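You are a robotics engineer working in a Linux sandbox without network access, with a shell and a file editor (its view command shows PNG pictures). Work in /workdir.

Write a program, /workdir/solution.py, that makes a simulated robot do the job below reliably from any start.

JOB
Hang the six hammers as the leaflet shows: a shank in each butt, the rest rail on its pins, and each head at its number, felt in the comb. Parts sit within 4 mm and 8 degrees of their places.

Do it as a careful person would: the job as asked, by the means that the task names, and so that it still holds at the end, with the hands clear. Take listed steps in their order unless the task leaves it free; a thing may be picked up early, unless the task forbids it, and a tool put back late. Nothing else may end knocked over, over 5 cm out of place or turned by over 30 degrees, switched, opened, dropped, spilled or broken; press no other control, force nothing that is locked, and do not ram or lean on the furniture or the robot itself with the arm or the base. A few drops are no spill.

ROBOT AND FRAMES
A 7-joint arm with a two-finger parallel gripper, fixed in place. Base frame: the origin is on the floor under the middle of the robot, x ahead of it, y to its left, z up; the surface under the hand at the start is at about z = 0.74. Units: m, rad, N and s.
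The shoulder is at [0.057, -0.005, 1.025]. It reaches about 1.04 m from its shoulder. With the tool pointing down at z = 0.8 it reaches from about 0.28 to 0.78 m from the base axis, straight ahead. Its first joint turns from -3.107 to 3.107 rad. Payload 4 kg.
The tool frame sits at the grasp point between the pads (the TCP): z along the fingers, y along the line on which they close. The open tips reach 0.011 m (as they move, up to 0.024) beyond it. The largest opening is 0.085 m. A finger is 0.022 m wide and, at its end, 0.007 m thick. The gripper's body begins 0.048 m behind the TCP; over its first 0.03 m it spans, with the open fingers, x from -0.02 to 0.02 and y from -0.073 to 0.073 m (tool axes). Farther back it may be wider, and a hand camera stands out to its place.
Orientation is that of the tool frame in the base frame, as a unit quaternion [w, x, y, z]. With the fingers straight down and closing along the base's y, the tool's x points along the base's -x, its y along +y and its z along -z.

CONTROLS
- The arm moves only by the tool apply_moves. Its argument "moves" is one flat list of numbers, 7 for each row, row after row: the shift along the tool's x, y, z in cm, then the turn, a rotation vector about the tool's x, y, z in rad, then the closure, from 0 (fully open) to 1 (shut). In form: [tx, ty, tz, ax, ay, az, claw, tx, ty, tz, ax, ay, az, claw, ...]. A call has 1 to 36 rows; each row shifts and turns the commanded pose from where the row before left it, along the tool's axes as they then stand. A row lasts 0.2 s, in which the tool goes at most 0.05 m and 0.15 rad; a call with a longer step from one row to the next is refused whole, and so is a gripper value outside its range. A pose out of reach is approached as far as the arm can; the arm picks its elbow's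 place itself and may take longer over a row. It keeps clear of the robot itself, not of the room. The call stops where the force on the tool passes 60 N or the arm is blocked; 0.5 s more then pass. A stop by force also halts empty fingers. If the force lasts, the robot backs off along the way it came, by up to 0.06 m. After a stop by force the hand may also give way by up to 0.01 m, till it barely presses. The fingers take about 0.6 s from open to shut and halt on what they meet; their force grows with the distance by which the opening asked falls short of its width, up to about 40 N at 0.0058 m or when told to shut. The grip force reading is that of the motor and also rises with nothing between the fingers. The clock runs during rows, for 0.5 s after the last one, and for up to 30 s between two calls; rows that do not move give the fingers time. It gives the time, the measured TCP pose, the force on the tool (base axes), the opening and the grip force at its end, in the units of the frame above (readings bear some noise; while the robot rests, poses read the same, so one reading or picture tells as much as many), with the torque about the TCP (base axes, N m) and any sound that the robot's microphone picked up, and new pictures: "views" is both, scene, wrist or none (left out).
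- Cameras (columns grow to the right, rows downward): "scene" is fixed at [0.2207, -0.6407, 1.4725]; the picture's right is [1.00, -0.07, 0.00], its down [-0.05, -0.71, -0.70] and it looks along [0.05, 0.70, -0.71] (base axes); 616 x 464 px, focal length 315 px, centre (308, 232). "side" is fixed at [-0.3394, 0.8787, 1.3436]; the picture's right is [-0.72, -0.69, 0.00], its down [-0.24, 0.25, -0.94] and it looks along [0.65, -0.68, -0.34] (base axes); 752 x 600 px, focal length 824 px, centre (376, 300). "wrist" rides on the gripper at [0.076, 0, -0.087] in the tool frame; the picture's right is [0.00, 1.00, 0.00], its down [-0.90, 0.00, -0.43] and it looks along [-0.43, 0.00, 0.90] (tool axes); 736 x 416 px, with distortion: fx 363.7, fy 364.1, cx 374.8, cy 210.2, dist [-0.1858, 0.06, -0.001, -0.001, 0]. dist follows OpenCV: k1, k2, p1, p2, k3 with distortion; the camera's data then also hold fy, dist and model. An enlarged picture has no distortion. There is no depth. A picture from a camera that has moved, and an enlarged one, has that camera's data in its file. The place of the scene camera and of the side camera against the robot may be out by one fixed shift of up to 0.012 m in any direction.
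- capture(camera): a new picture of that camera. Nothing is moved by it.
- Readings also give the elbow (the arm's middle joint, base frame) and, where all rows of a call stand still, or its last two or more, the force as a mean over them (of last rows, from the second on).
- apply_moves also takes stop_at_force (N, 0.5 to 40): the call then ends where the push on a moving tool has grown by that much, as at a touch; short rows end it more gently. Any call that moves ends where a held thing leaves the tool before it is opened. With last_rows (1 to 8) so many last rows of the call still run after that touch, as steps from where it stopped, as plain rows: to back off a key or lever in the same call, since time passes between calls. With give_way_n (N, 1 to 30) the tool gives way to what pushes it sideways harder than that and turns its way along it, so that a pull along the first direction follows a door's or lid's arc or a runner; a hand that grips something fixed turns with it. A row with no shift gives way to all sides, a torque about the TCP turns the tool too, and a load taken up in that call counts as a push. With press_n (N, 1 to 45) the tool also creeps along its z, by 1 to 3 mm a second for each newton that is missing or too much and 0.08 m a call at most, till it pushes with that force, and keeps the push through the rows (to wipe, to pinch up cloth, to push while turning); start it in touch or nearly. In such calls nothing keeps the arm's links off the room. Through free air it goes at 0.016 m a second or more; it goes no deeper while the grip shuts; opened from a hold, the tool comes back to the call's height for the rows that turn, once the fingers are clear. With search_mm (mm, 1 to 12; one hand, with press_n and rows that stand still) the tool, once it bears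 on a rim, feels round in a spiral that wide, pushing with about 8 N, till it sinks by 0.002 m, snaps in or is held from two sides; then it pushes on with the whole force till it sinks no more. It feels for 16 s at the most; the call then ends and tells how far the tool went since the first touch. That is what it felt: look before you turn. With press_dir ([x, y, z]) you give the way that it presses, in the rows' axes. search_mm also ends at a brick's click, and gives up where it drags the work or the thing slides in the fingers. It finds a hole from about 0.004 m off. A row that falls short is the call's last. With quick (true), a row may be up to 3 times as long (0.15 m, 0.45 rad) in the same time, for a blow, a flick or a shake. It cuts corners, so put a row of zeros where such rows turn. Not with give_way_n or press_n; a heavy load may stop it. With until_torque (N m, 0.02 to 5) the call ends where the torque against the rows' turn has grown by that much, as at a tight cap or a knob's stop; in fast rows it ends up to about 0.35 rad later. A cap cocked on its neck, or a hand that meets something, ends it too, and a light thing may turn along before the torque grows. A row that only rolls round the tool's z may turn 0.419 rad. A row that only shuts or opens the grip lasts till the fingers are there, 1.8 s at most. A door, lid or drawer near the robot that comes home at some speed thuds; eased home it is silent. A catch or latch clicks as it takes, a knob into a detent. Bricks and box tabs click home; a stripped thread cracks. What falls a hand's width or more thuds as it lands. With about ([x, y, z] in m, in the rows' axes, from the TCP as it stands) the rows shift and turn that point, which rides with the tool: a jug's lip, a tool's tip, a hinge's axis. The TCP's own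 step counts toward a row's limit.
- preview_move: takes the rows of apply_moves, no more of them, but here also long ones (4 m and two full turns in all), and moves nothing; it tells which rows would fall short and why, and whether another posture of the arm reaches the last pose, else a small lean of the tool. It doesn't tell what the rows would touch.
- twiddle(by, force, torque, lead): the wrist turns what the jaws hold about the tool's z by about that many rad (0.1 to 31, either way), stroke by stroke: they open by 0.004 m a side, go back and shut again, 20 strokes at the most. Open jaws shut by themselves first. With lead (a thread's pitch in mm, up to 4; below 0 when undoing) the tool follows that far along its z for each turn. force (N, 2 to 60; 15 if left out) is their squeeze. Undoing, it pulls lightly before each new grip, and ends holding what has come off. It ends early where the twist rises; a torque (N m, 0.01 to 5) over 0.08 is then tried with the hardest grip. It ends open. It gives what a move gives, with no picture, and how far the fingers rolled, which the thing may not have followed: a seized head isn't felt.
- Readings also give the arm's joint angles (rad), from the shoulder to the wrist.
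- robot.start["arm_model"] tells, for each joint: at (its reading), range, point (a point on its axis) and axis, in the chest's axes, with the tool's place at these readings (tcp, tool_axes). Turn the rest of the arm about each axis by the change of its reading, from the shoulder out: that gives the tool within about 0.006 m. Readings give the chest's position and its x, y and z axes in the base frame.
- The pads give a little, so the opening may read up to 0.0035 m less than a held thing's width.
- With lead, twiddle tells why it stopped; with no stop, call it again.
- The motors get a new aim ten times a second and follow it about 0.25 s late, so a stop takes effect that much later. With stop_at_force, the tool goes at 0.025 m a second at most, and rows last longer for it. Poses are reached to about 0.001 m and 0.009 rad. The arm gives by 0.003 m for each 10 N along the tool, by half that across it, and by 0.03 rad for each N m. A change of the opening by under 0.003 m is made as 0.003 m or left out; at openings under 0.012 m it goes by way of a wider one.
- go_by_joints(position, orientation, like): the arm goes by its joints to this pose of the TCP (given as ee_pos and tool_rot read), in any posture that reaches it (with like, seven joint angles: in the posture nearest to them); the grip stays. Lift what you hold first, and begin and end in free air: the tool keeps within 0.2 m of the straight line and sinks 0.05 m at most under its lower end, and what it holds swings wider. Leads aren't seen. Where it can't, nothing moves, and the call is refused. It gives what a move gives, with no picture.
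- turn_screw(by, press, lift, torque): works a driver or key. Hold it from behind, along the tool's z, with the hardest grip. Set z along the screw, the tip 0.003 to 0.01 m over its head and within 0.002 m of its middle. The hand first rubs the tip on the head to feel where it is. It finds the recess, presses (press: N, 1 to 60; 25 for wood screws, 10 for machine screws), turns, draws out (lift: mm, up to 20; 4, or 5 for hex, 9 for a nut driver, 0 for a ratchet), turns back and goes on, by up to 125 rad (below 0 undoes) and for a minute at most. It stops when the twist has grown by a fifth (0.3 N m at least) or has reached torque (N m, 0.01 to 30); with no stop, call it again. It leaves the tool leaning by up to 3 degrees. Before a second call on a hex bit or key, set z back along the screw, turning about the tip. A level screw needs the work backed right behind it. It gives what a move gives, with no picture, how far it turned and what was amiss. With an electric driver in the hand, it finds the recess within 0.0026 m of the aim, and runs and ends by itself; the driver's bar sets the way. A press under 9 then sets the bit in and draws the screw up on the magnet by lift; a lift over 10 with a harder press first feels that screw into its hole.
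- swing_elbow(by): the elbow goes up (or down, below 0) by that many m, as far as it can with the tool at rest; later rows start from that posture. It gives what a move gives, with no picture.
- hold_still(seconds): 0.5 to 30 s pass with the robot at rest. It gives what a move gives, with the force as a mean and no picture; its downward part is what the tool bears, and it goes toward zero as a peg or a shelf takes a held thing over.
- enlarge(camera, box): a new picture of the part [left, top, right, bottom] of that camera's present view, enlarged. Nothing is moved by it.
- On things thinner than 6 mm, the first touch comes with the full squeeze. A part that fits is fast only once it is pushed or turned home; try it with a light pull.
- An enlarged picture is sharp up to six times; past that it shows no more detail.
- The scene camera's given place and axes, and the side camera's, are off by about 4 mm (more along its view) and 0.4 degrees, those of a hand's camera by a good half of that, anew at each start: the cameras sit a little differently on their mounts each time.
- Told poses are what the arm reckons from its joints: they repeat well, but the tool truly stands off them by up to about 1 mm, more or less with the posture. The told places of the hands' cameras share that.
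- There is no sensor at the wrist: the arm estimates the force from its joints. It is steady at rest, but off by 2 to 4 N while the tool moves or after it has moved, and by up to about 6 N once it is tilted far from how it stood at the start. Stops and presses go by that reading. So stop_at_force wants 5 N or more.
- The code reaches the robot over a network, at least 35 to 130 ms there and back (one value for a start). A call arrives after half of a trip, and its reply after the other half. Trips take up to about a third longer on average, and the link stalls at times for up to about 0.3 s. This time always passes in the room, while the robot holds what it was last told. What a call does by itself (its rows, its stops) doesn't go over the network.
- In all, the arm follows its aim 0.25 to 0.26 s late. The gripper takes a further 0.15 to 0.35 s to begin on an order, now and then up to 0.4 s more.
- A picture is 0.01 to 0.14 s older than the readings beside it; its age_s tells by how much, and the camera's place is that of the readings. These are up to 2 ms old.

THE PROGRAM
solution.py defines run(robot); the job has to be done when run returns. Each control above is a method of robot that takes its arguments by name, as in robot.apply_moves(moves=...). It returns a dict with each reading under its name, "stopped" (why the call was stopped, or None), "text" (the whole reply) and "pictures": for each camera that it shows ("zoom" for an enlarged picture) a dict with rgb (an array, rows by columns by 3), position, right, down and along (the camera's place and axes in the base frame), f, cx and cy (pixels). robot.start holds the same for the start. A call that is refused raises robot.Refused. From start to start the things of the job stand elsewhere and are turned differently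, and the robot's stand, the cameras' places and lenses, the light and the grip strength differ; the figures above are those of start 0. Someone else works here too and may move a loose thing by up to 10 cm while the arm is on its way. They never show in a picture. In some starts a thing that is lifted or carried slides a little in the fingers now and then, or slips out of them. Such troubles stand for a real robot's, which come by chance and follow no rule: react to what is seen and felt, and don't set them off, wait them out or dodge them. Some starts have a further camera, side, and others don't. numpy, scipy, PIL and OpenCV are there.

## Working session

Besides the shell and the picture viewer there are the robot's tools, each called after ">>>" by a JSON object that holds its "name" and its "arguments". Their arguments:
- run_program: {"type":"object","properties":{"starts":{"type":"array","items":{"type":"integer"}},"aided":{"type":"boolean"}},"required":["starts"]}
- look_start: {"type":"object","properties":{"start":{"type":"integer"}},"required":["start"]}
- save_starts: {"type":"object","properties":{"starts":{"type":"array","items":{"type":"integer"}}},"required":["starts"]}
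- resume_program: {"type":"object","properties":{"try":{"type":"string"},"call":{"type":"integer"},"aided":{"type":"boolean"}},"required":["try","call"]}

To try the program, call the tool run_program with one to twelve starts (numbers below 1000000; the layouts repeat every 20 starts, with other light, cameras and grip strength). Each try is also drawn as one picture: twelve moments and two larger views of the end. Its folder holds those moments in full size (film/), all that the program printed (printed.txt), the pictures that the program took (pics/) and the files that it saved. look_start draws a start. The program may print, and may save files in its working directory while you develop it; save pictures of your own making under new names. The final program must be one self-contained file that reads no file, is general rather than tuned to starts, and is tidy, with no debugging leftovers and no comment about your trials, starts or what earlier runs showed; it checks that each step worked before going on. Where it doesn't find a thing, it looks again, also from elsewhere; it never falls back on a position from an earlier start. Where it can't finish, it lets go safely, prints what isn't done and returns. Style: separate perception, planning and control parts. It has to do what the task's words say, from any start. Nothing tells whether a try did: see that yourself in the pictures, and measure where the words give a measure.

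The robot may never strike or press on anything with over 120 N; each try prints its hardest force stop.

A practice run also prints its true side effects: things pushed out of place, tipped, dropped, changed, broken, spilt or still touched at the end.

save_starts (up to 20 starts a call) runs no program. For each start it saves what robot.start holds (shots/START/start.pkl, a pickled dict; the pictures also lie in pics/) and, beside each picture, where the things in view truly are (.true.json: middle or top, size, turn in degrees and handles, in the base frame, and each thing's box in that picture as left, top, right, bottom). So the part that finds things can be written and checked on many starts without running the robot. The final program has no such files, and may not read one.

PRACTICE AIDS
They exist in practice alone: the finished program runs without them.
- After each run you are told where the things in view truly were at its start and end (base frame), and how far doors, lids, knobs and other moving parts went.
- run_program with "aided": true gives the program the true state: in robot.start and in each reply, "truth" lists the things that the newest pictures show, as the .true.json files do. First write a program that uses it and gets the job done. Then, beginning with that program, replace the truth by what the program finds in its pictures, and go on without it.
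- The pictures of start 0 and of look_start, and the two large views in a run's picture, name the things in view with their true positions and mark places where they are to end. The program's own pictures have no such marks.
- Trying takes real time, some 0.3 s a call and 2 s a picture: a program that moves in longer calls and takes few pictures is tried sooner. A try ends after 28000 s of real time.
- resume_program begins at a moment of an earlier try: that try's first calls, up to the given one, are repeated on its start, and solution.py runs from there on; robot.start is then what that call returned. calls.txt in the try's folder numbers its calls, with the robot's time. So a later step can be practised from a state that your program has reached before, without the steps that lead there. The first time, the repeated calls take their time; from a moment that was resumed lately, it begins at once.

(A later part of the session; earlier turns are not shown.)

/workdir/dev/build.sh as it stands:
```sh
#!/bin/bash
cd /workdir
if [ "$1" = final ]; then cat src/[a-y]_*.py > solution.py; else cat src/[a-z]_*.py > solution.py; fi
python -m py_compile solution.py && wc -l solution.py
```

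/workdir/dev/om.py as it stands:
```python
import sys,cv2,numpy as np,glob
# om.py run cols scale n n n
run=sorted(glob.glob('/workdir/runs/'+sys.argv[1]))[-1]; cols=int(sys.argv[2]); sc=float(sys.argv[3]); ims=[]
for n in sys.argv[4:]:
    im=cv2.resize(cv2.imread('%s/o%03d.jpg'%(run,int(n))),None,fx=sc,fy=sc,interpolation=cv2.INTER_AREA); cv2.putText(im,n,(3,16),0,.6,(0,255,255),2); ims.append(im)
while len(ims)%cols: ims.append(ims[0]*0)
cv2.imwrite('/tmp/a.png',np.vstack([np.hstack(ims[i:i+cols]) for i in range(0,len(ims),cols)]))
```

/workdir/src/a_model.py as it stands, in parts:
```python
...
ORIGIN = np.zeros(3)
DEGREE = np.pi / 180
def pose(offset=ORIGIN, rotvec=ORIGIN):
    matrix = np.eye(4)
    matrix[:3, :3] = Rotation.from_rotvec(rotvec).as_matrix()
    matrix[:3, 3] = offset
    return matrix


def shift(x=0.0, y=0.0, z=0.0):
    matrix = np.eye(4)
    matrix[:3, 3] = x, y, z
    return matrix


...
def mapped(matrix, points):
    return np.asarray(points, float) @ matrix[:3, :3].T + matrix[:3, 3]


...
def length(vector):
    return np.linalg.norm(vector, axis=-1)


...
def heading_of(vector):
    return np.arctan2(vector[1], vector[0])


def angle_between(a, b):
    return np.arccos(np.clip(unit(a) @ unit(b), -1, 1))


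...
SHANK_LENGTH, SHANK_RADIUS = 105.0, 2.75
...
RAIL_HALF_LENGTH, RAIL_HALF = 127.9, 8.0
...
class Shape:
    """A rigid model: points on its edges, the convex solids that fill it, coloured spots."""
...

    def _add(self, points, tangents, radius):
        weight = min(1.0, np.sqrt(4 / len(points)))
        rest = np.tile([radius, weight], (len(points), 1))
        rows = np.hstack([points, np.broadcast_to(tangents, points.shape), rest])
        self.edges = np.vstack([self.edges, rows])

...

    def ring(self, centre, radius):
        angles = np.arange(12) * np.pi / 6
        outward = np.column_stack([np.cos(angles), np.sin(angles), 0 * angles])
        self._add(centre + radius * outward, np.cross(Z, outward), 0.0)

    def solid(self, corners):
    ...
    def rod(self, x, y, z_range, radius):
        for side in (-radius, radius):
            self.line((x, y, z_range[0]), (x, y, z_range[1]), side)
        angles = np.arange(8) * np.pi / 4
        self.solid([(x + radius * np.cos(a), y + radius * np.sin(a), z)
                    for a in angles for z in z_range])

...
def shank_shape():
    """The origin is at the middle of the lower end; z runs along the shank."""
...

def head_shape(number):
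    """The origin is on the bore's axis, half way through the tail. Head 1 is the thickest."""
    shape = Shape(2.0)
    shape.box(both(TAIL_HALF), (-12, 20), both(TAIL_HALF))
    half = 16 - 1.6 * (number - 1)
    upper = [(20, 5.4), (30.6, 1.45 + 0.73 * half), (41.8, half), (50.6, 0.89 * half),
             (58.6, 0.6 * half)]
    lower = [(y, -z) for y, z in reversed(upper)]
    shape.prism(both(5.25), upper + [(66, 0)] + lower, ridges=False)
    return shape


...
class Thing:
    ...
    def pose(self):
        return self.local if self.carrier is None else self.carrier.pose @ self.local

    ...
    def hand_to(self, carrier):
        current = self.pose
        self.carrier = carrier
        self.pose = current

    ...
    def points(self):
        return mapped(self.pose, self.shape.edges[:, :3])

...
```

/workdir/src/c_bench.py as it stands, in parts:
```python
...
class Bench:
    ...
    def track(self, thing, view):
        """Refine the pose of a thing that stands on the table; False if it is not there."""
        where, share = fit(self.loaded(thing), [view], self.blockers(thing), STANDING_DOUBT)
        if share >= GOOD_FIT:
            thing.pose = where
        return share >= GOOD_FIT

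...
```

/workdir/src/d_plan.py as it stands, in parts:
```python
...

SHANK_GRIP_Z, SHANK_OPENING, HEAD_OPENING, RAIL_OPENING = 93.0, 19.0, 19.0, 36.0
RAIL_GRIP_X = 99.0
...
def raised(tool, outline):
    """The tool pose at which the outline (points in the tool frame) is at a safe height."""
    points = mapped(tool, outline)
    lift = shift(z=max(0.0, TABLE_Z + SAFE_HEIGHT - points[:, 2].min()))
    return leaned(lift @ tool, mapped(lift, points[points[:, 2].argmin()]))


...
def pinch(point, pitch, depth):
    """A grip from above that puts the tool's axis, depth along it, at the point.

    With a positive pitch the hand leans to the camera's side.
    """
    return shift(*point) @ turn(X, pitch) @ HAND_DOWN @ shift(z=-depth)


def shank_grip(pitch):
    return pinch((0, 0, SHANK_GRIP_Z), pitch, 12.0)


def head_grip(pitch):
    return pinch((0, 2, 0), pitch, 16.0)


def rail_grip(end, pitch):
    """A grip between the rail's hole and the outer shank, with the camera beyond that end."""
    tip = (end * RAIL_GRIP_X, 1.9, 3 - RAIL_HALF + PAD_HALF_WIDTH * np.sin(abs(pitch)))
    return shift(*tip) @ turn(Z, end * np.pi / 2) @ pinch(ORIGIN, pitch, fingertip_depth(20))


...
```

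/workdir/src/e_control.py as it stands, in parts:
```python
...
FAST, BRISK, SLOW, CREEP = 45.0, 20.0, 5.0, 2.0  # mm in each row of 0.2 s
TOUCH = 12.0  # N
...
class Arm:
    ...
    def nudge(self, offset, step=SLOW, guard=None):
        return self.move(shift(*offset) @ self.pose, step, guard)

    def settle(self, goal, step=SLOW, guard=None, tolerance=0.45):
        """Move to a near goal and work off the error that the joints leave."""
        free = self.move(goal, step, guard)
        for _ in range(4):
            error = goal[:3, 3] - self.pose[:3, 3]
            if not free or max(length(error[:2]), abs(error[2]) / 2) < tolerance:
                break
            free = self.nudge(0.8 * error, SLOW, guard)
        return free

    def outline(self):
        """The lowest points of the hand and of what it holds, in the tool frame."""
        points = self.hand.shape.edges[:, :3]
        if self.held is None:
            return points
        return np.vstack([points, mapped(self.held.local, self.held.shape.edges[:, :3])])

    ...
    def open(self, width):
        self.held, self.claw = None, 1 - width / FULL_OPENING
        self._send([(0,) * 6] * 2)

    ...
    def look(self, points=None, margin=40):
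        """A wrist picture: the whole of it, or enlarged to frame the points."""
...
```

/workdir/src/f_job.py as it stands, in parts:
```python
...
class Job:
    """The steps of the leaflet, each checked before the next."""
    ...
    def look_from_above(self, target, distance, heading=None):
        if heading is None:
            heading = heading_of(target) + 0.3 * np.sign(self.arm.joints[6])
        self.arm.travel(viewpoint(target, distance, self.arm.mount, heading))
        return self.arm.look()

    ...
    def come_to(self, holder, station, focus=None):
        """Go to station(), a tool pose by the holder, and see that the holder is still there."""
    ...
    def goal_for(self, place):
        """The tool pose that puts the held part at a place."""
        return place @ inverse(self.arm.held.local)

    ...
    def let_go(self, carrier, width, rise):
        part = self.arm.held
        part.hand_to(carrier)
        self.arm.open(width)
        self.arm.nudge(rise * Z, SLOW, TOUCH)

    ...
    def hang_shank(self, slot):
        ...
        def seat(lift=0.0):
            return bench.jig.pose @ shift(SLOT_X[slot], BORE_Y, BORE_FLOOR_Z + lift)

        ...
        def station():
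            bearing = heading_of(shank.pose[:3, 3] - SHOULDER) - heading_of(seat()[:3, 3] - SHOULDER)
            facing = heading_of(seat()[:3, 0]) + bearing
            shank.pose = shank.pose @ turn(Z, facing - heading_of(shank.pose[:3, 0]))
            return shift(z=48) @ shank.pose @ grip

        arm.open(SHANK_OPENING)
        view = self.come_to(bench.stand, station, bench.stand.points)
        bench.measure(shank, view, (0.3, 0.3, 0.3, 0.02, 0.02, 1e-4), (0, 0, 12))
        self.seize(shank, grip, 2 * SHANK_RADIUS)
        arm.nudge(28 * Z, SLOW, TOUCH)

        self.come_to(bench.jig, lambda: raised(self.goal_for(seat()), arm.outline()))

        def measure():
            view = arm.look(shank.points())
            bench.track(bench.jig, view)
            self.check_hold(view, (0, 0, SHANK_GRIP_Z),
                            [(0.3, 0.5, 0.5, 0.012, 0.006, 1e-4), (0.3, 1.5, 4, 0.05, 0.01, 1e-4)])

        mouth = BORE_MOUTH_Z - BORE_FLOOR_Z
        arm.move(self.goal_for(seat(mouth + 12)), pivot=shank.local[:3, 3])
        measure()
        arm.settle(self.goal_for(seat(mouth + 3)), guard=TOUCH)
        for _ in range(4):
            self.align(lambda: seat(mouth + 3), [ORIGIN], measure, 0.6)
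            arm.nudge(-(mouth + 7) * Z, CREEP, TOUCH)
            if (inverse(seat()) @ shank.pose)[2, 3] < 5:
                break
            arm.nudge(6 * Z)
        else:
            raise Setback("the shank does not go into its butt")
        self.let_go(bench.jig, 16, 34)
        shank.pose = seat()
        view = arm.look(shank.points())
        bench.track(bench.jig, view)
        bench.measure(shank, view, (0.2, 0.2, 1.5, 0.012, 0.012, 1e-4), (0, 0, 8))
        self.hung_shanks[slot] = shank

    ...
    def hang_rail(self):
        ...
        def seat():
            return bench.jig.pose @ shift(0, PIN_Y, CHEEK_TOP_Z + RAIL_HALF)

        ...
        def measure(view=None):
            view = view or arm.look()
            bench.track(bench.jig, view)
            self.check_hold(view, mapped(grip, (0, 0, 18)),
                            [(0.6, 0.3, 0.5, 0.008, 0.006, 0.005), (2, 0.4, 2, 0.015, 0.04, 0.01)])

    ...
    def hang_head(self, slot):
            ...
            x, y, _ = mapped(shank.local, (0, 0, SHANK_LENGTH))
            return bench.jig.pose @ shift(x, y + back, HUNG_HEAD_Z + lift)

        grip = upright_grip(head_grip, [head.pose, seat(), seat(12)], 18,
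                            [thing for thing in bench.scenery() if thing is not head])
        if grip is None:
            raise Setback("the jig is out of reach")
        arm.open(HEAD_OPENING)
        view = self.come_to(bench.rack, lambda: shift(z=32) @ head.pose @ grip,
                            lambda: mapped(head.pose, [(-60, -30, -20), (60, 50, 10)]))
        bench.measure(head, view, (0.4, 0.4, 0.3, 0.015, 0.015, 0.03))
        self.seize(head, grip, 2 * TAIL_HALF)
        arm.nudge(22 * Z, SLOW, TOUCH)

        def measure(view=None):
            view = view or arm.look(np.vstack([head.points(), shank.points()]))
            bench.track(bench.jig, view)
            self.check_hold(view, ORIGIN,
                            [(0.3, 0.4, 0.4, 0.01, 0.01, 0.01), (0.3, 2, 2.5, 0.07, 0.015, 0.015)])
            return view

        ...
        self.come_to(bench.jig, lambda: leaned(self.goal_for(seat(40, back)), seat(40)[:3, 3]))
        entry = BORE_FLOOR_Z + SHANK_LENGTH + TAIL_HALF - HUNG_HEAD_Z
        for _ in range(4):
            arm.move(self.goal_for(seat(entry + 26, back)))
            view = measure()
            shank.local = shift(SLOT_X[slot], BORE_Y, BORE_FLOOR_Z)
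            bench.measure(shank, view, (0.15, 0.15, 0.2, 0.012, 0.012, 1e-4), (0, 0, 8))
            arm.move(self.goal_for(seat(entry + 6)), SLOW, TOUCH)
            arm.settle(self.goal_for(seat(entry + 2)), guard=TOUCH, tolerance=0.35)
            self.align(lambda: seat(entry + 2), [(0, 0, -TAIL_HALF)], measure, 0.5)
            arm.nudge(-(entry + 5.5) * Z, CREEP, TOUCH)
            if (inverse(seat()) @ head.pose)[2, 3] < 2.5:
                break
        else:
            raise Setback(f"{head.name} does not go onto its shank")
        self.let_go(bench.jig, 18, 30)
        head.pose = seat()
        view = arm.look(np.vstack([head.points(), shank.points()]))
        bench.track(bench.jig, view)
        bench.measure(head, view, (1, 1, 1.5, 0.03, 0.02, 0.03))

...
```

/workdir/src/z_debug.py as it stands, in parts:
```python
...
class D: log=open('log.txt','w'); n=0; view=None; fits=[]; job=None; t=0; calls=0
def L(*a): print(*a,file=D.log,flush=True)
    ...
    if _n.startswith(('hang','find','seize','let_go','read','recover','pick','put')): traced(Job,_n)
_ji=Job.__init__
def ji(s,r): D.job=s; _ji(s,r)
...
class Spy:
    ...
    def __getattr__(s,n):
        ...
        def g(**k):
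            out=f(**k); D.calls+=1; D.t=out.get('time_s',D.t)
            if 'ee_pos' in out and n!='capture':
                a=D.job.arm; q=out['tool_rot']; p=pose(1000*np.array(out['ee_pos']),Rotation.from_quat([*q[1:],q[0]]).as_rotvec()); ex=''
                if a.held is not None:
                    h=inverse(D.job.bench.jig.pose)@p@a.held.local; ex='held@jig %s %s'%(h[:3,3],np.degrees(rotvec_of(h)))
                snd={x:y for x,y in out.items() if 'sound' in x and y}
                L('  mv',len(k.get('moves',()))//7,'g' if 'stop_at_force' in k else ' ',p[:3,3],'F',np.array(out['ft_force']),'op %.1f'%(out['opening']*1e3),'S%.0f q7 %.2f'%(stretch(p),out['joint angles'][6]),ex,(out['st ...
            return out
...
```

>>> {"name": "run_program", "arguments": {"starts": [0]}}

```text
start 0: the program ran to its end; ended at 212 s after 152 calls; force stops 0; side effects: hammer shank is still touched; picture: runs/011_start0/film.png
truly, at the start (base frame, m): hammer jig middle [0.609, 0.059, 0.828], turned -76.0 degrees; hammer shank middle [0.346, 0.266, 0.802], turned -85.0 degrees; felt hammer head middle [0.413, 0.067, 0.779], turned -93.0 degrees; hammer shank middle [0.394, 0.27, 0.802], turned -85.0 degrees; felt hammer head middle [0.407, -0.061, 0.779], turned -93.0 degrees; hammer shank middle [0.35, 0.226, 0.802], turned -85.0 degrees; felt hammer head middle [0.41, 0.003, 0.779], turned -93.0 degrees; hammer shank middle [0.398, 0.231, 0.802], turned -85.0 degrees; felt hammer head middle [0.415, 0.099, 0.779], turned -93.0 degrees; hammer shank middle [0.354, 0.186, 0.802], turned -85.0 degrees; felt hammer head middle [0.408, -0.029, 0.779], turned -93.0 degrees; hammer shank middle [0.402, 0.191, 0.802], turned -85.0 degrees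; felt hammer head middle [0.412, 0.035, 0.779], turned -93.0 degrees; hammer rest rail middle [0.609, -0.236, 0.748], turned 176.0 degrees; head rack middle [0.407, 0.02, 0.761], turned -93.0 degrees; shank stand middle [0.374, 0.228, 0.755], turned -85.0 degrees
truly, at the end (base frame, m): hammer jig middle [0.609, 0.059, 0.828], turned -76.0 degrees; hammer shank middle [0.624, -0.019, 0.872], turned -122.0 degrees; felt hammer head middle [0.413, 0.067, 0.779], turned -93.0 degrees; hammer shank middle [0.6, 0.074, 0.866], turned -117.0 degrees; felt hammer head middle [0.407, -0.061, 0.779], turned -93.0 degrees; hammer shank middle [0.616, 0.012, 0.866], turned -122.0 degrees; felt hammer head middle [0.41, 0.003, 0.779], turned -93.0 degrees; hammer shank middle [0.593, 0.105, 0.866], turned -131.0 degrees; felt hammer head middle [0.415, 0.099, 0.779], turned -93.0 degrees; hammer shank middle [0.608, 0.042, 0.866], turned -117.0 degrees; felt hammer head middle [0.408, -0.029, 0.779], turned -93.0 degrees; hammer shank middle [0.585, 0.136, 0.866], turned -96.0 degrees; felt hammer head middle [0.412, 0.035, 0.779], turned -93.0 degrees; hammer rest rail middle [0.609, -0.236, 0.748], turned 176.0 degrees; leaflet middle [0.858, 0.011, 0.873], turned -91.0 degrees; head rack middle [0.407, 0.02, 0.761], turned -93.0 degrees
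t=212 pic 39 call 152 setback: the shank does not go into its butt
ine 1344, in run
    try: _run(Spy(robot))
         ~~~~^^^^^^^^^^^^
  File "solution.py", line 1285, in run
    Job(robot).work()
    ~~~~~~~~~~~~~~~^^
  File "solution.py", line 1269, in work
    self.hang_shank(slot)
    ~~~~~~~~~~~~~~~^^^^^^
  File "solution.py", line 1318, in g
    try: return f(s,*a,**k)
                ~^^^^^^^^^^
  File "solution.py", line 1144, in hang_shank
    raise Setback("the shank does not go into its butt")
<run_path>.Setback: the shank does not go into its butt

end t=212 pics 39 calls 152
```

```bash
cd /workdir; sed -n 1,75p runs/011_start0/log.txt | cut -c1-170; echo ...; tail -32 runs/011_start0/log.txt | head -22 | cut -c1-170
```

```text
  mv 2   [ 455.1   61.8 1112.8] F [0. 0. 0.] op 39.6 S564 q7 2.68   
PIC 1 f=982 t=1 call 2
   fit pads   q=0.75 [-0.7 -0.7  0.2] [ 0. -0.  0.]
== find 
  mv 5   [ 487.5   24.6 1180.1] F [-1.4  0.3 -1. ] op 39.6 S632 q7 2.83   
PIC 2 f=363 t=3 call 4
   fit jig    q=0.58 [ 0.4 -1.8  0.2] [ 0.1  0.1 -0.4]
   fit jig    q=0.21 [-0.6 -9.1 -0.5] [ 0.2  0.1 -0.3]
   fit  stand q=0.12 [ 5.5  3.5 -0.7] [0.  0.  3.6]
   fit  stand q=0.12 [-5.4 -3.5 -0.7] [-0.  -0.   3.6]
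   fit  stand q=0.79 [-2.5 -3.3  2.3] [-0.  -0.   3.4]
   fit  stand q=0.79 [2.5 3.3 2.3] [0.  0.  3.4]
   fit d rack q=0.74 [0.8 0.9 1.3] [ 0.  -0.3 -0.9]
   fit d rack q=0.48 [-0.4  4.3 -1.1] [-0.  -0.1 -1. ]
   fit t rail q=0.67 [ 2.4 -1.2  0.8] [0.1 0.  0.1]
   fit t rail q=0.52 [-2.4  1.3  0.7] [-0.1 -0.   0.1]
   fit t rail q=0.10 [ 1.3 -1.8  0.1] [-0.  -0.   0.6]
   fit t rail q=0.13 [-4.1 -2.6  0.2] [0.  0.  1.3]
   fit t rail q=0.50 [-6.1 -5.8 -0. ] [0.  0.  3.4]
   fit t rail q=0.00 [-0. -0.  0.] [0. 0. 0.]
== hang_shank 0
  mv 2   [ 487.5   24.6 1180.2] F [-1.3  0.2 -1. ] op 18.5 S632 q7 2.83   
  mv 11   [401.3 191.5 905.9] F [-1.8 -0.5 -0.4] op 18.5 S434 q7 2.56   
PIC 3 f=476 t=11 call 7
   fit  stand q=0.76 [-0.4  0.  -1.2] [ 0.2  0.  -0.1]
   fit shank  q=0.86 [ 0. -0. -0.] [ 0. -0. -0.]
== seize shank  5.5
  mv 2   [401.3 189.3 906.1] F [-1.1  0.9 -1.4] op 18.5 S434 q7 2.57   
  mv 12 g [401.2 189.4 855.3] F [-1.7 -1.1  0.1] op 18.5 S417 q7 2.48   
  mv 2 g [401.3 190.4 855.8] F [-2.   0.4 -0.1] op 18.5 S418 q7 2.48   
  mv 2   [401.2 190.5 855.9] F [-0.5  0.4 -0.6] op 5.5 S416 q7 2.48   
  mv 7 g [401.3 189.6 883.8] F [-1.3  0.5 -2.8] op 5.5 S427 q7 2.53 held@jig [-175.1 -171.6   38.7] [-0.5 -0.1 14.7]  
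  mv 11   [ 583.9  135.1 1044.5] F [-1.1  0.6 -0.5] op 5.5 S632 q7 2.77 held@jig [-80.2  -5.5 199.2] [0.1 0.1 0.3]  
PIC 4 f=363 t=22 call 14
   fit jig    q=0.66 [ 1.  -1.   0.6] [-0.2 -0.1 -0. ]
  mv 6   [584.7 134.9 947.8] F [-1.2  0.7  0.3] op 5.5 S588 q7 2.70 held@jig [-80.4  -4.1 102.1] [ 0.4  0.2 -0.1]  
PIC 5 f=648 t=24 call 16
   fit jig    q=0.70 [-0.   1.1 -0.4] [ 0.2  0.  -0. ]
   fit shank  q=0.54 [-0.1 -0.1 -0.2] [ 0.1 -0.1 -0. ]
   fit shank  q=0.54 [-0.1  0.2 -0.5] [ 0.  -0.1 -0. ]
  mv 3 g [585.  135.6 938. ] F [-1.2  0.2  1. ] op 5.5 S588 q7 2.69 held@jig [-80.5  -5.8  92.5] [-0.4 -0.1 -0. ]  
  mv 2 g [585.  135.7 938.4] F [-1.2  0.1  0.9] op 5.5 S588 q7 2.69 held@jig [-80.3  -5.6  92.9] [-0.3 -0.2 -0. ]  
  mv 2 g [585.8 134.5 938.4] F [-2.1  1.4 -0.3] op 5.5 S588 q7 2.69 held@jig [-79.2  -5.3  92.9] [-0.4 -0.1 -0. ]  
  mv 2 g [585.3 134.6 938.6] F [-1.9  0.5 -0.4] op 5.5 S588 q7 2.69 held@jig [-79.2  -5.5  93.1] [-0.3 -0.2 -0. ]  
PIC 6 f=650 t=29 call 21
   fit jig    q=0.70 [0.1 0.2 0.1] [ 0. -0. -0.]
   fit shank  q=0.54 [-0.  0.  0.] [-0. -0. -0.]
   fit shank  q=0.56 [-0.3  0.1 -0.1] [-0.5 -0.3 -0. ]
  mv 2 g [585.1 135.6 938.6] F [-0.1 -0.3 -1.7] op 5.5 S585 q7 2.69 held@jig [-81.   -4.6  93.1] [ 0.2  0.2 -0. ]  
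  mv 2 g [585.  135.7 938.5] F [-0.1 -0.3 -1.6] op 5.5 S584 q7 2.69 held@jig [-81.1  -4.7  93. ] [ 0.2  0.2 -0. ]  
  mv 2 g [586.  134.4 938.5] F [-0.7 -0.1 -0.9] op 5.5 S585 q7 2.69 held@jig [-79.6  -4.   93. ] [ 0.2  0.2 -0. ]  
  mv 2 g [585.  134.4 938.7] F [-0.7  0.3 -1.1] op 5.5 S584 q7 2.69 held@jig [-79.8  -5.   93.2] [ 0.2  0.2 -0. ]  
  mv 2 g [585.3 135.8 938.6] F [-0.8 -0.7 -1.2] op 5.5 S585 q7 2.69 held@jig [-81.1  -4.4  93.1] [ 0.2  0.2 -0. ]  
PIC 7 f=650 t=34 call 27
   fit jig    q=0.71 [-0.5  0.   0.1] [-0.  0.  0.]
   fit shank  q=0.55 [-0.1 -0.  -0. ] [-0. -0.  0.]
   fit shank  q=0.57 [-0.2  0.3 -0.3] [-0.1 -0.1 -0. ]
  mv 2 g [585.8 134.8 938.9] F [-2.   0.  -1.4] op 5.5 S588 q7 2.69 held@jig [-78.9  -5.4  93.2] [-0.4 -0.3  0.1]  
  mv 2 g [585.9 134.8 939. ] F [-1.9  0.  -1.4] op 5.5 S588 q7 2.69 held@jig [-78.9  -5.3  93.3] [-0.4 -0.3 -0. ]  
  mv 2 g [584.8 135.7 938.4] F [-1.5 -0.1 -0.8] op 5.5 S587 q7 2.69 held@jig [-80.   -6.1  92.7] [-0.4 -0.3 -0. ]  
  mv 2 g [585.3 135.6 938.7] F [-1.2 -0.1 -0.9] op 5.5 S588 q7 2.69 held@jig [-80.   -5.7  93. ] [-0.3 -0.2 -0. ]  
PIC 8 f=650 t=38 call 32
   fit jig    q=0.69 [ 0.1 -0.1 -0. ] [ 0.1  0.  -0. ]
   fit shank  q=0.54 [0.1 0.  0. ] [-0.   0.1 -0. ]
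   fit shank  q=0.53 [ 0.1 -0.   0. ] [-0.   0.1 -0. ]
  mv 13 g [585.8 136.  919.9] F [-1.4 -0.5  8.9] op 5.5 S581 q7 2.68 held@jig [-80.3  -4.8  74.2] [-0.3 -0.3 -0. ]  
== let_go jig 16 34
  mv 2   [585.8 135.9 919.9] F [-0.8  0.   0. ] op 16.1 S582 q7 2.68   
  mv 8 g [585.3 135.3 949.1] F [-2.2  0.2 -2.9] op 16.1 S592 q7 2.70   
PIC 9 f=812 t=45 call 36
   fit jig    q=0.72 [ 0.1 -0.3  0.3] [-0.  0.  0.]
   fit shank  q=0.79 [0.  0.  0.3] [-0.3  0.  -0. ]
== hang_shank 1
  mv 2   [585.3 135.3 948.9] F [-2.1  0.1 -2.8] op 18.7 S592 q7 2.70   
  mv 9   [397.7 229.8 904.1] F [-1.1  0.4 -0.6] op 18.7 S450 q7 2.60   
...
   fit shank  q=0.57 [ 0.  -0.4 -2.2] [-0.7  0.2 -0. ]
  mv 13 g [623.2 -19.2 931.3] F [-1.1  1.3 -1.2] op 5.3 S585 q7 -2.69 held@jig [79.9 -3.2 84. ] [0.4 0.1 0.3] stopped in row 10: the force on the tool changed by as much 
  mv 3   [622.3 -19.  936.8] F [-1.   0.1 -2.1] op 5.3 S589 q7 -2.69 held@jig [79.1 -4.9 89.5] [-0.   0.2  0.1]  
PIC 38 f=628 t=207 call 148
   fit jig    q=0.72 [-0.2 -0.2  0. ] [ 0.  0. -0.]
   fit shank  q=0.58 [ 0.  -0.2 -0.1] [-0.7 -0.2 -0. ]
   fit shank  q=0.55 [ 0.  -0.2 -1.9] [ 0.1 -0.2  0. ]
  mv 2 g [622.  -19.3 940.1] F [-0.8  1.6 -3.2] op 5.3 S586 q7 -2.70 held@jig [80.4 -5.2 92.7] [-0.1 -0.3 -0.3]  
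PIC 39 f=623 t=208 call 150
   fit jig    q=0.72 [ 0.6 -0.4 -0.4] [-0.1 -0.1  0.1]
   fit shank  q=0.55 [-0.1  0.   0. ] [-0.1  0.  -0. ]
   fit shank  q=0.60 [-0.1 -0.3 -1.9] [-0.8  0.1 -0. ]
  mv 13 g [623.4 -19.1 931.3] F [-0.9  0.4  0.1] op 5.3 S582 q7 -2.69 held@jig [79.9 -2.9 84.2] [ 0.3 -0.1 -0.4] stopped in row 9: the force on the tool changed by as muc
  mv 3   [622.4 -20.  937.1] F [-1.  -0.5 -3. ] op 5.3 S584 q7 -2.69 held@jig [80.3 -4.3 90. ] [ 0.2  0.  -0.5]  
!! SETBACK the shank does not go into its butt
Traceback (most recent call last):
  File "solution.py", line 1344, in run
    try: _run(Spy(robot))
         ~~~~^^^^^^^^^^^^
  File "solution.py", line 1285, in run
    Job(robot).work()
    ~~~~~~~~~~~~~~~^^
```

```bash
cd /workdir; sed -n '/hang_shank 5/,/PIC 37/p' runs/011_start0/log.txt | cut -c1-150; grep -c . runs/011_start0/log.txt; grep -B1 "let_go" runs/011_start0/log.txt | grep mv | cut -c1-150; python dev/om.py 011_start0 2 1 3 8 9 35 36 39
```

```text
== hang_shank 5
  mv 2   [614.7  11.1 950. ] F [-0.7  0.6 -2. ] op 18.7 S602 q7 -2.79   
  mv 13   [346.6 266.  904.3] F [-1.3  1.1 -0.8] op 18.7 S436 q7 -2.87   
PIC 30 f=421 t=174 call 121
   fit  stand q=0.80 [ 0.1 -0.2 -0. ] [-0.1 -0.1  0.1]
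   fit shank  q=0.81 [-0.1 -0.  -0. ] [ 0.   0.1 -0. ]
== seize shank  5.5
  mv 2   [345.6 266.1 904.7] F [-1.1  0.  -1.1] op 18.7 S436 q7 -2.86   
  mv 11 g [345.6 265.4 856.2] F [-0.5 -0.2 -0.7] op 18.7 S413 q7 -2.85   
  mv 2 g [345.7 265.4 856.3] F [-1.   0.5  0.1] op 18.7 S413 q7 -2.85   
  mv 2   [345.6 265.4 856.2] F [-1.   0.5  0.1] op 5.5 S413 q7 -2.85   
  mv 7 g [345.9 264.9 885.1] F [-0.5  1.  -2.7] op 5.5 S424 q7 -2.85 held@jig [-261.7 -207.1   39.7] [-0.   0.1 45.5]  
  mv 17   [ 622.9  -20.7 1042.2] F [-0.3  0.2 -0.7] op 5.5 S651 q7 -2.74 held@jig [ 80.7  -4.8 196.4] [-0.2  0.2  0.1]  
PIC 31 f=363 t=187 call 128
   fit jig    q=0.68 [-0.1  0.2  0.1] [0.1 0.1 0. ]
  mv 6   [622.2 -19.2 948.1] F [-1.5  0.7 -0.6] op 5.5 S607 q7 -2.72 held@jig [ 79.1  -4.5 102.3] [ 0.1  0.  -0.3]  
PIC 32 f=645 t=189 call 130
   fit jig    q=0.70 [-0.4  0.4 -0.1] [0.  0.1 0. ]
   fit shank  q=0.40 [0.1 0.  0. ] [0.1 0.2 0. ]
   fit shank  q=0.50 [ 0.1 -0.2 -1.6] [-1.7  0.2 -0. ]
  mv 3 g [621.6 -20.3 940.5] F [-0.4  0.4  0. ] op 5.3 S596 q7 -2.70 held@jig [79.9 -6.2 93.4] [-0.3  0.1  0.1]  
  mv 2 g [622.6 -20.3 940.5] F [-2.   0.9  0.4] op 5.3 S598 q7 -2.70 held@jig [80.1 -5.4 93.4] [-0.4  0.1  0.1]  
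  mv 2 g [622.5 -20.2 939.4] F [-1.6  1.1 -0.3] op 5.3 S597 q7 -2.70 held@jig [80.  -5.3 92.3] [-0.3  0.1  0.1]  
PIC 33 f=637 t=192 call 134
   fit jig    q=0.72 [ 0.  -0.4 -0. ] [-0.1  0.  -0. ]
   fit shank  q=0.51 [0.2 0.  0. ] [-0.   0.2  0. ]
   fit shank  q=0.54 [ 0.2 -0.6 -2.2] [-0.4  0.2  0. ]
  mv 13 g [623.1 -20.5 931.5] F [-1.4  1.  -0.4] op 5.3 S592 q7 -2.69 held@jig [80.5 -3.8 84.4] [0.3 0.2 0.1] stopped in row 10: the force on the tool
  mv 3   [622.6 -20.1 937.3] F [-0.7  0.8 -2.9] op 5.3 S595 q7 -2.70 held@jig [79.7 -4.6 90.2] [0.1 0.4 0.2]  
PIC 34 f=637 t=196 call 137
   fit jig    q=0.71 [-0.1  0.4 -0.1] [0.1 0.  0.1]
   fit shank  q=0.56 [ 0.2 -0.2 -0.1] [-0.8  0.  -0. ]
   fit shank  q=0.56 [ 0.1 -0.3 -2.3] [ 0.3 -0.   0. ]
  mv 2 g [622.  -19.9 939.8] F [-0.9  0.7 -3.3] op 5.3 S592 q7 -2.70 held@jig [80.4 -5.9 92.8] [-0.3 -0.1 -0. ]  
PIC 35 f=631 t=197 call 139
   fit jig    q=0.72 [ 0.3 -0.1  0.1] [-0.  -0.1 -0.1]
   fit shank  q=0.56 [0.1 0.1 0. ] [0.2 0.3 0. ]
   fit shank  q=0.57 [ 0.1 -0.3 -2.2] [-0.1  0.4  0. ]
  mv 13 g [622.8 -19.9 931.4] F [-0.7  0.2  0. ] op 5.3 S589 q7 -2.69 held@jig [80.  -4.3 84.3] [0.1 0.2 0.1] stopped in row 9: the force on the tool 
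  mv 3   [622.  -19.7 937.1] F [-1.9 -0.3 -1.6] op 5.3 S591 q7 -2.70 held@jig [79.6 -5.2 90. ] [-0.   0.2  0.1]  
PIC 36 f=633 t=201 call 142
   fit jig    q=0.72 [-0.1 -0.1 -0. ] [-0. -0.  0.]
   fit shank  q=0.56 [-0.  -0.1 -0.1] [-0.5 -0.1  0. ]
   fit shank  q=0.57 [-0.  -0.2 -2.3] [ 0.1 -0.1  0. ]
  mv 2 g [621.7 -19.7 941. ] F [-1.   0.8 -2.3] op 5.3 S590 q7 -2.70 held@jig [80.  -5.5 93.8] [-0.   0.   0.1]  
  mv 2 g [622.5 -19.5 939.4] F [-2.   0.7 -1.7] op 5.3 S590 q7 -2.70 held@jig [80.  -4.7 92.2] [-0.   0.   0.1]  
PIC 37 f=629 t=203 call 145
290
  mv 13 g [585.8 136.  919.9] F [-1.4 -0.5  8.9] op 5.5 S581 q7 2.68 held@jig [-80.3  -4.8  74.2] [-0.3 -0.3 -0. ]  
  mv 13 g [592.5 104.1 919.1] F [-2.7  0.   7.8] op 5.5 S578 q7 2.72 held@jig [-47.8  -3.7  74. ] [ 0.2 -0.1 -0.2]  
  mv 13 g [599.8  72.7 920.1] F [-1.7 -0.2  9. ] op 5.5 S582 q7 2.79 held@jig [-16.   -4.8  74.1] [-0.1  0.  -0.1]  
  mv 13 g [608.1  42.5 920.2] F [-1.3  1.4 10.6] op 5.5 S585 q7 2.77 held@jig [16.2 -3.8 74.2] [ 0.2 -0.4  0.1]  
  mv 13 g [615.3  11.1 920.2] F [-2.2  0.3  6.6] op 5.3 S591 q7 -2.79 held@jig [48.4 -4.1 74.3] [ 0.1 -0.  -0.2]  
```

View /tmp/a.png

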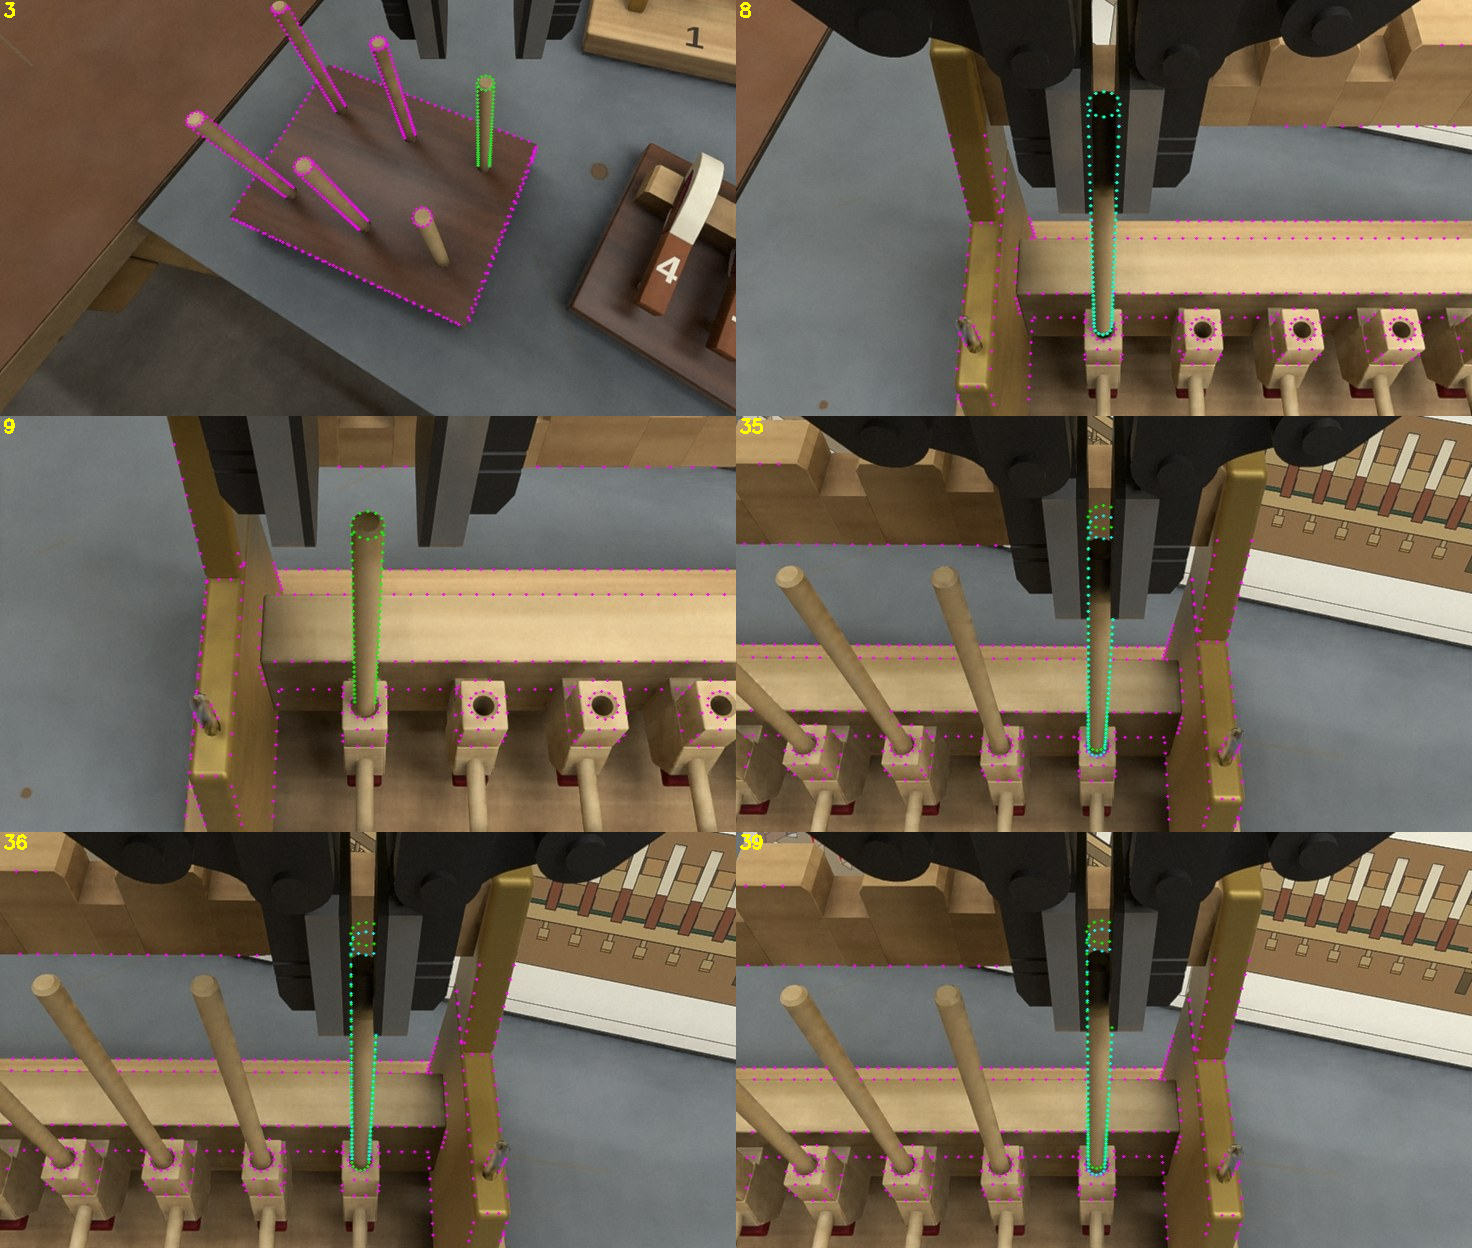

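```bash
cd /workdir; cat > dev/rep.py <<'E'
def rep(path, *pairs):
    p='/workdir/src/'+path; s=open(p).read()
    for a,b in zip(pairs[::2],pairs[1::2]):
        assert s.count(a)==1, (s.count(a), a)
        s=s.replace(a,b)
    open(p,'w').write(s)
def cut(path, a, b, new):
    p='/workdir/src/'+path; s=open(p).read(); i=s.index(a); j=s.index(b,i) if b else len(s)
    open(p,'w').write(s[:i]+new+s[j:])
E
python - <<'E'
exec(open('dev/rep.py').read())
rep('a_model.py','''    def _add(self, points, tangents, radius):
        weight = min(1.0, np.sqrt(4 / len(points)))
''','''    def _add(self, points, tangents, radius, weight=None):
        weight = weight or min(1.0, np.sqrt(4 / len(points)))
''','''    def ring(self, centre, radius):
        angles = np.arange(12) * np.pi / 6
        outward = np.column_stack([np.cos(angles), np.sin(angles), 0 * angles])
        self._add(centre + radius * outward, np.cross(Z, outward), 0.0)
''','''    def ring(self, centre, radius, degrees=range(0, 360, 30), weight=None):
        angles = np.array(degrees) * DEGREE
        outward = np.column_stack([np.cos(angles), np.sin(angles), 0 * angles])
        self._add(centre + radius * outward, np.cross(Z, outward), 0.0, weight)
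''','''def head_shape(number):''','''def held_shank_shape():
    """A shank as the camera, on its -y side, sees it in the fingers: its ends count the most."""
    shape = Shape(5.0)
    shape.rod(0, 0, (0.8, SHANK_LENGTH - 0.8), SHANK_RADIUS)
    shape.ring((0, 0, 0.8), SHANK_RADIUS, range(210, 331, 15), 1.0)
    shape.ring((0, 0, SHANK_LENGTH - 0.8), SHANK_RADIUS, range(30, 151, 15), 1.0)
    return shape


def head_shape(number):''')
rep('d_plan.py','93.0, 19.0, 19.0, 36.0','89.0, 19.0, 19.0, 36.0','pitch, 12.0)','pitch, 9.0)','pinch((0, 2, 0), pitch, 16.0)','pinch((0, 2, 0), pitch, 9.0)','3 - RAIL_HALF + PAD','2 - RAIL_HALF + PAD')
rep('e_control.py','guard=None, tolerance=0.45)','guard=None, tolerance=0.65)','0.8 * error','0.7 * error')
rep('f_job.py','shift(z=48) @ shank.pose','shift(z=50) @ shank.pose','''        arm.nudge(28 * Z, SLOW, TOUCH)

        self.come_to(bench.jig, lambda: raised(self.goal_for(seat()), arm.outline()))

        def measure():
            view = arm.look(shank.points())
            bench.track(bench.jig, view)
''','''        shank.shape = held_shank_shape()
        arm.nudge(28 * Z, SLOW, TOUCH)

        self.come_to(bench.jig, lambda: raised(self.goal_for(seat()), arm.outline()))

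        def measure():
            view = arm.look(shank.points())
            bench.track(bench.jig, view)
''','(0.3, 1.5, 4, 0.05, 0.01, 1e-4)','(0.2, 1.0, 9, 0.04, 0.006, 1e-4)','seat(mouth + 12)','seat(mouth + 22)','[ORIGIN], measure, 0.6','[ORIGIN], measure, 0.8',
'''        self.let_go(bench.jig, 16, 34)
        shank.pose = seat()
''','''        self.let_go(bench.jig, 16, 40)
        shank.pose, shank.shape = seat(), shank_shape()
''','(0.3, 2, 2.5, 0.07, 0.015, 0.015)','(0.2, 1.5, 7, 0.1, 0.01, 0.01)','(2, 0.4, 2, 0.015, 0.04, 0.01)','(2, 0.3, 5, 0.015, 0.05, 0.01)','shift(z=32) @ head.pose','shift(z=38) @ head.pose','self.let_go(bench.jig, 18, 30)','self.let_go(bench.jig, 18, 36)','tolerance=0.35','tolerance=0.5','measure, 0.5)','measure, 0.6)')
rep('z_debug.py','''            if 'ee_pos' in out and n!='capture':''','''            if out.get('truth') and n in('capture','enlarge'):
                D.truth=out['truth']; a=D.job.arm
                if a.held is not None:
                    c=mapped(a.held.pose,{'s':(0,0,52.5),'h':(0,27,0),'r':(0,2,0)}[a.held.name[0]]); key={'s':'hammer shank','h':'felt hammer head','r':'hammer rest rail'}[a.held.name[0]]
                    T=[t for t in out['truth'] if t['name']==key]
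                    if T:
                        t=min(T,key=lambda t:length(1000*np.array(t['centre'])-c)); L('   TRUE-est',(1000*np.array(t['centre'])-c)@a.held.pose[:3,:3],'tilt',t['tilt'],'est tilt %.1f'%np.degrees(angle_between(a.held.pose[:3,2],Z)))
            if 'ee_pos' in out and n!='capture':''',
'''_ji=Job.__init__''','''def lenient(name):
    f=getattr(Job,name)
    def g(s,*a):
        try: f(s,*a)
        except KeyError: pass
        except Setback:
            h=[t for t in s.bench.everything if t.carrier is s.arm.hand]; p=s.arm.pose[:3,3].copy(); s.arm.open(30); s.arm.nudge(30*Z)
            for t in h: t.hand_to(None); s.bench.missing.add(t)
            for k in(-.4,.4): s.look_from_above(np.r_[p[:2],780],400,heading_of(p)+k); L('TRUTH',[(t['name'][-5:],t['centre'],t['yaw'],t['tilt']) for t in D.truth if h and t['name'][-4:] in h[0].name])
    setattr(Job,name,g)
D.truth=[]
for _n in('hang_shank','hang_rail','hang_head'): lenient(_n)
_ji=Job.__init__''')
E
dev/build.sh
```

```text
1375 solution.py
```

>>> {"name": "run_program", "arguments": {"starts": [0,6,7], "aided": true}}

```text
start 0: the program ran to its end; ended at 429 s after 284 calls; force stops 0; side effects: none; picture: runs/012_start0/film.png
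truly, at the start (base frame, m): hammer jig middle [0.609, 0.059, 0.828], turned -76.0 degrees; hammer shank middle [0.346, 0.266, 0.802], turned -85.0 degrees; felt hammer head middle [0.413, 0.067, 0.779], turned -93.0 degrees; hammer shank middle [0.394, 0.27, 0.802], turned -85.0 degrees; felt hammer head middle [0.407, -0.061, 0.779], turned -93.0 degrees; hammer shank middle [0.35, 0.226, 0.802], turned -85.0 degrees; felt hammer head middle [0.41, 0.003, 0.779], turned -93.0 degrees; hammer shank middle [0.398, 0.231, 0.802], turned -85.0 degrees; felt hammer head middle [0.415, 0.099, 0.779], turned -93.0 degrees; hammer shank middle [0.354, 0.186, 0.802], turned -85.0 degrees; felt hammer head middle [0.408, -0.029, 0.779], turned -93.0 degrees; hammer shank middle [0.402, 0.191, 0.802], turned -85.0 degrees; felt hammer head middle [0.412, 0.035, 0.779], turned -93.0 degrees; hammer rest rail middle [0.609, -0.236, 0.748], turned 176.0 degrees; head rack middle [0.407, 0.02, 0.761], turned -93.0 degrees; shank stand middle [0.374, 0.228, 0.755], turned -85.0 degrees
truly, at the end (base frame, m): hammer jig middle [0.609, 0.059, 0.828], turned -76.0 degrees; hammer shank middle [0.623, -0.02, 0.866], turned -126.0 degrees; felt hammer head middle [0.612, 0.143, 0.917], turned -76.0 degrees; hammer shank middle [0.601, 0.074, 0.867], turned -117.0 degrees; felt hammer head middle [0.619, 0.111, 0.917], turned -76.0 degrees; hammer shank middle [0.616, 0.011, 0.866], turned -121.0 degrees; felt hammer head middle [0.627, 0.081, 0.917], turned -76.0 degrees; hammer shank middle [0.593, 0.105, 0.866], turned -108.0 degrees; felt hammer head middle [0.635, 0.049, 0.917], turned -76.0 degrees; hammer shank middle [0.608, 0.043, 0.866], turned -114.0 degrees;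 felt hammer head middle [0.642, 0.018, 0.917], turned -76.0 degrees; hammer shank middle [0.586, 0.136, 0.866], turned -97.0 degrees; felt hammer head middle [0.649, -0.014, 0.917], turned -77.0 degrees; hammer rest rail middle [0.59, 0.054, 0.866], turned -76.0 degrees; head rack middle [0.406, 0.019, 0.761], turned -93.0 degrees; leaflet middle [0.858, 0.011, 0.873], turned -91.0 degrees
end t=429 pics 76 calls 284

start 6: the program ran to its end; ended at 396 s after 250 calls; force stops 0; side effects: none; picture: runs/012_start6/film.png
truly, at the start (base frame, m): hammer jig middle [0.776, 0.105, 0.828], turned 84.0 degrees; hammer shank middle [0.522, 0.332, 0.802], turned -73.0 degrees; felt hammer head middle [0.557, 0.122, 0.779], turned -68.0 degrees; hammer shank middle [0.568, 0.346, 0.802], turned -73.0 degrees; felt hammer head middle [0.605, 0.004, 0.779], turned -68.0 degrees; hammer shank middle [0.534, 0.293, 0.802], turned -73.0 degrees; felt hammer head middle [0.581, 0.063, 0.779], turned -68.0 degrees; hammer shank middle [0.58, 0.307, 0.802], turned -73.0 degrees; felt hammer head middle [0.545, 0.152, 0.779], turned -68.0 degrees; hammer shank middle [0.546, 0.255, 0.802], turned -73.0 degrees; felt hammer head middle [0.593, 0.034, 0.779], turned -68.0 degrees; hammer shank middle [0.592, 0.269, 0.802], turned -73.0 degrees; felt hammer head middle [0.569, 0.093, 0.779], turned -68.0 degrees; hammer rest rail middle [0.744, -0.208, 0.748], turned -118.0 degrees; shank stand middle [0.557, 0.3, 0.755], turned -73.0 degrees; head rack middle [0.571, 0.077, 0.761], turned -68.0 degrees
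truly, at the end (base frame, m): hammer jig middle [0.776, 0.105, 0.828], turned 84.0 degrees; hammer shank middle [0.773, 0.025, 0.866], turned -106.0 degrees; felt hammer head middle [0.746, 0.027, 0.917], turned 85.0 degrees; hammer shank middle [0.782, 0.12, 0.867], turned -98.0 degrees; felt hammer head middle [0.751, 0.059, 0.917], turned 85.0 degrees; hammer shank middle [0.776, 0.056, 0.867], turned -100.0 degrees; felt hammer head middle [0.752, 0.091, 0.917], turned 84.0 degrees; hammer shank middle [0.785, 0.152, 0.866], turned -66.0 degrees; felt hammer head middle [0.755, 0.123, 0.917], turned 84.0 degrees; hammer shank middle [0.779, 0.088, 0.866], turned -93.0 degrees; felt hammer head middle [0.759, 0.155, 0.917], turned 84.0 degrees; hammer shank middle [0.788, 0.184, 0.866], turned -85.0 degrees; felt hammer head middle [0.762, 0.186, 0.917], turned 84.0 degrees; hammer rest rail middle [0.744, -0.208, 0.748], turned -118.0 degrees; head rack middle [0.571, 0.077, 0.761], turned -68.0 degrees; leaflet middle [0.99, 0.105, 0.873], turned -91.0 degrees
t=185 pic 35 call 122 setback: the rail is out of reach
end t=396 pics 69 calls 250

start 7: the program ran to its end; ended at 572 s after 407 calls; force stops 0; side effects: none; picture: runs/012_start7/film.png
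truly, at the start (base frame, m): hammer jig middle [0.789, 0.072, 0.828], turned -89.0 degrees; hammer shank middle [0.547, 0.273, 0.802], turned -71.0 degrees; felt hammer head middle [0.571, 0.08, 0.779], turned -82.0 degrees; hammer shank middle [0.592, 0.289, 0.802], turned -71.0 degrees; felt hammer head middle [0.588, -0.046, 0.779], turned -82.0 degrees; hammer shank middle [0.56, 0.235, 0.802], turned -71.0 degrees; felt hammer head middle [0.579, 0.017, 0.779], turned -82.0 degrees; hammer shank middle [0.606, 0.251, 0.802], turned -71.0 degrees; felt hammer head middle [0.566, 0.112, 0.779], turned -82.0 degrees; hammer shank middle [0.573, 0.197, 0.802], turned -71.0 degrees; felt hammer head middle [0.584, -0.015, 0.779], turned -82.0 degrees; hammer shank middle [0.619, 0.213, 0.802], turned -71.0 degrees; felt hammer head middle [0.575, 0.049, 0.779], turned -82.0 degrees; hammer rest rail middle [0.685, -0.189, 0.748], turned -151.0 degrees
truly, at the end (base frame, m): hammer jig middle [0.789, 0.072, 0.828], turned -89.0 degrees; hammer shank middle [0.786, -0.008, 0.867], turned -103.0 degrees; felt hammer head middle [0.808, 0.154, 0.917], turned -92.0 degrees; hammer shank middle [0.785, 0.088, 0.867], turned -93.0 degrees; felt hammer head middle [0.814, 0.121, 0.919], turned -89.0 degrees; hammer shank middle [0.785, 0.024, 0.866], turned -102.0 degrees; felt hammer head middle [0.813, 0.088, 0.917], turned -89.0 degrees; hammer shank middle [0.784, 0.12, 0.866], turned -85.0 degrees; felt hammer head middle [0.813, 0.057, 0.917], turned -89.0 degrees; hammer shank middle [0.785, 0.056, 0.867], turned -86.0 degrees; felt hammer head middle [0.812, 0.025, 0.917], turned -89.0 degrees; hammer shank middle [0.782, 0.153, 0.867], turned -79.0 degrees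; felt hammer head middle [0.813, -0.008, 0.917], turned -89.0 degrees; hammer rest rail middle [0.77, 0.072, 0.866], turned -89.0 degrees; head rack middle [0.573, 0.033, 0.761], turned -82.0 degrees; leaflet middle [0.997, 0.036, 0.873], turned -94.0 degrees
t=428 pic 78 call 316 setback: head 2 does not go onto its shank
end t=572 pics 101 calls 407
```

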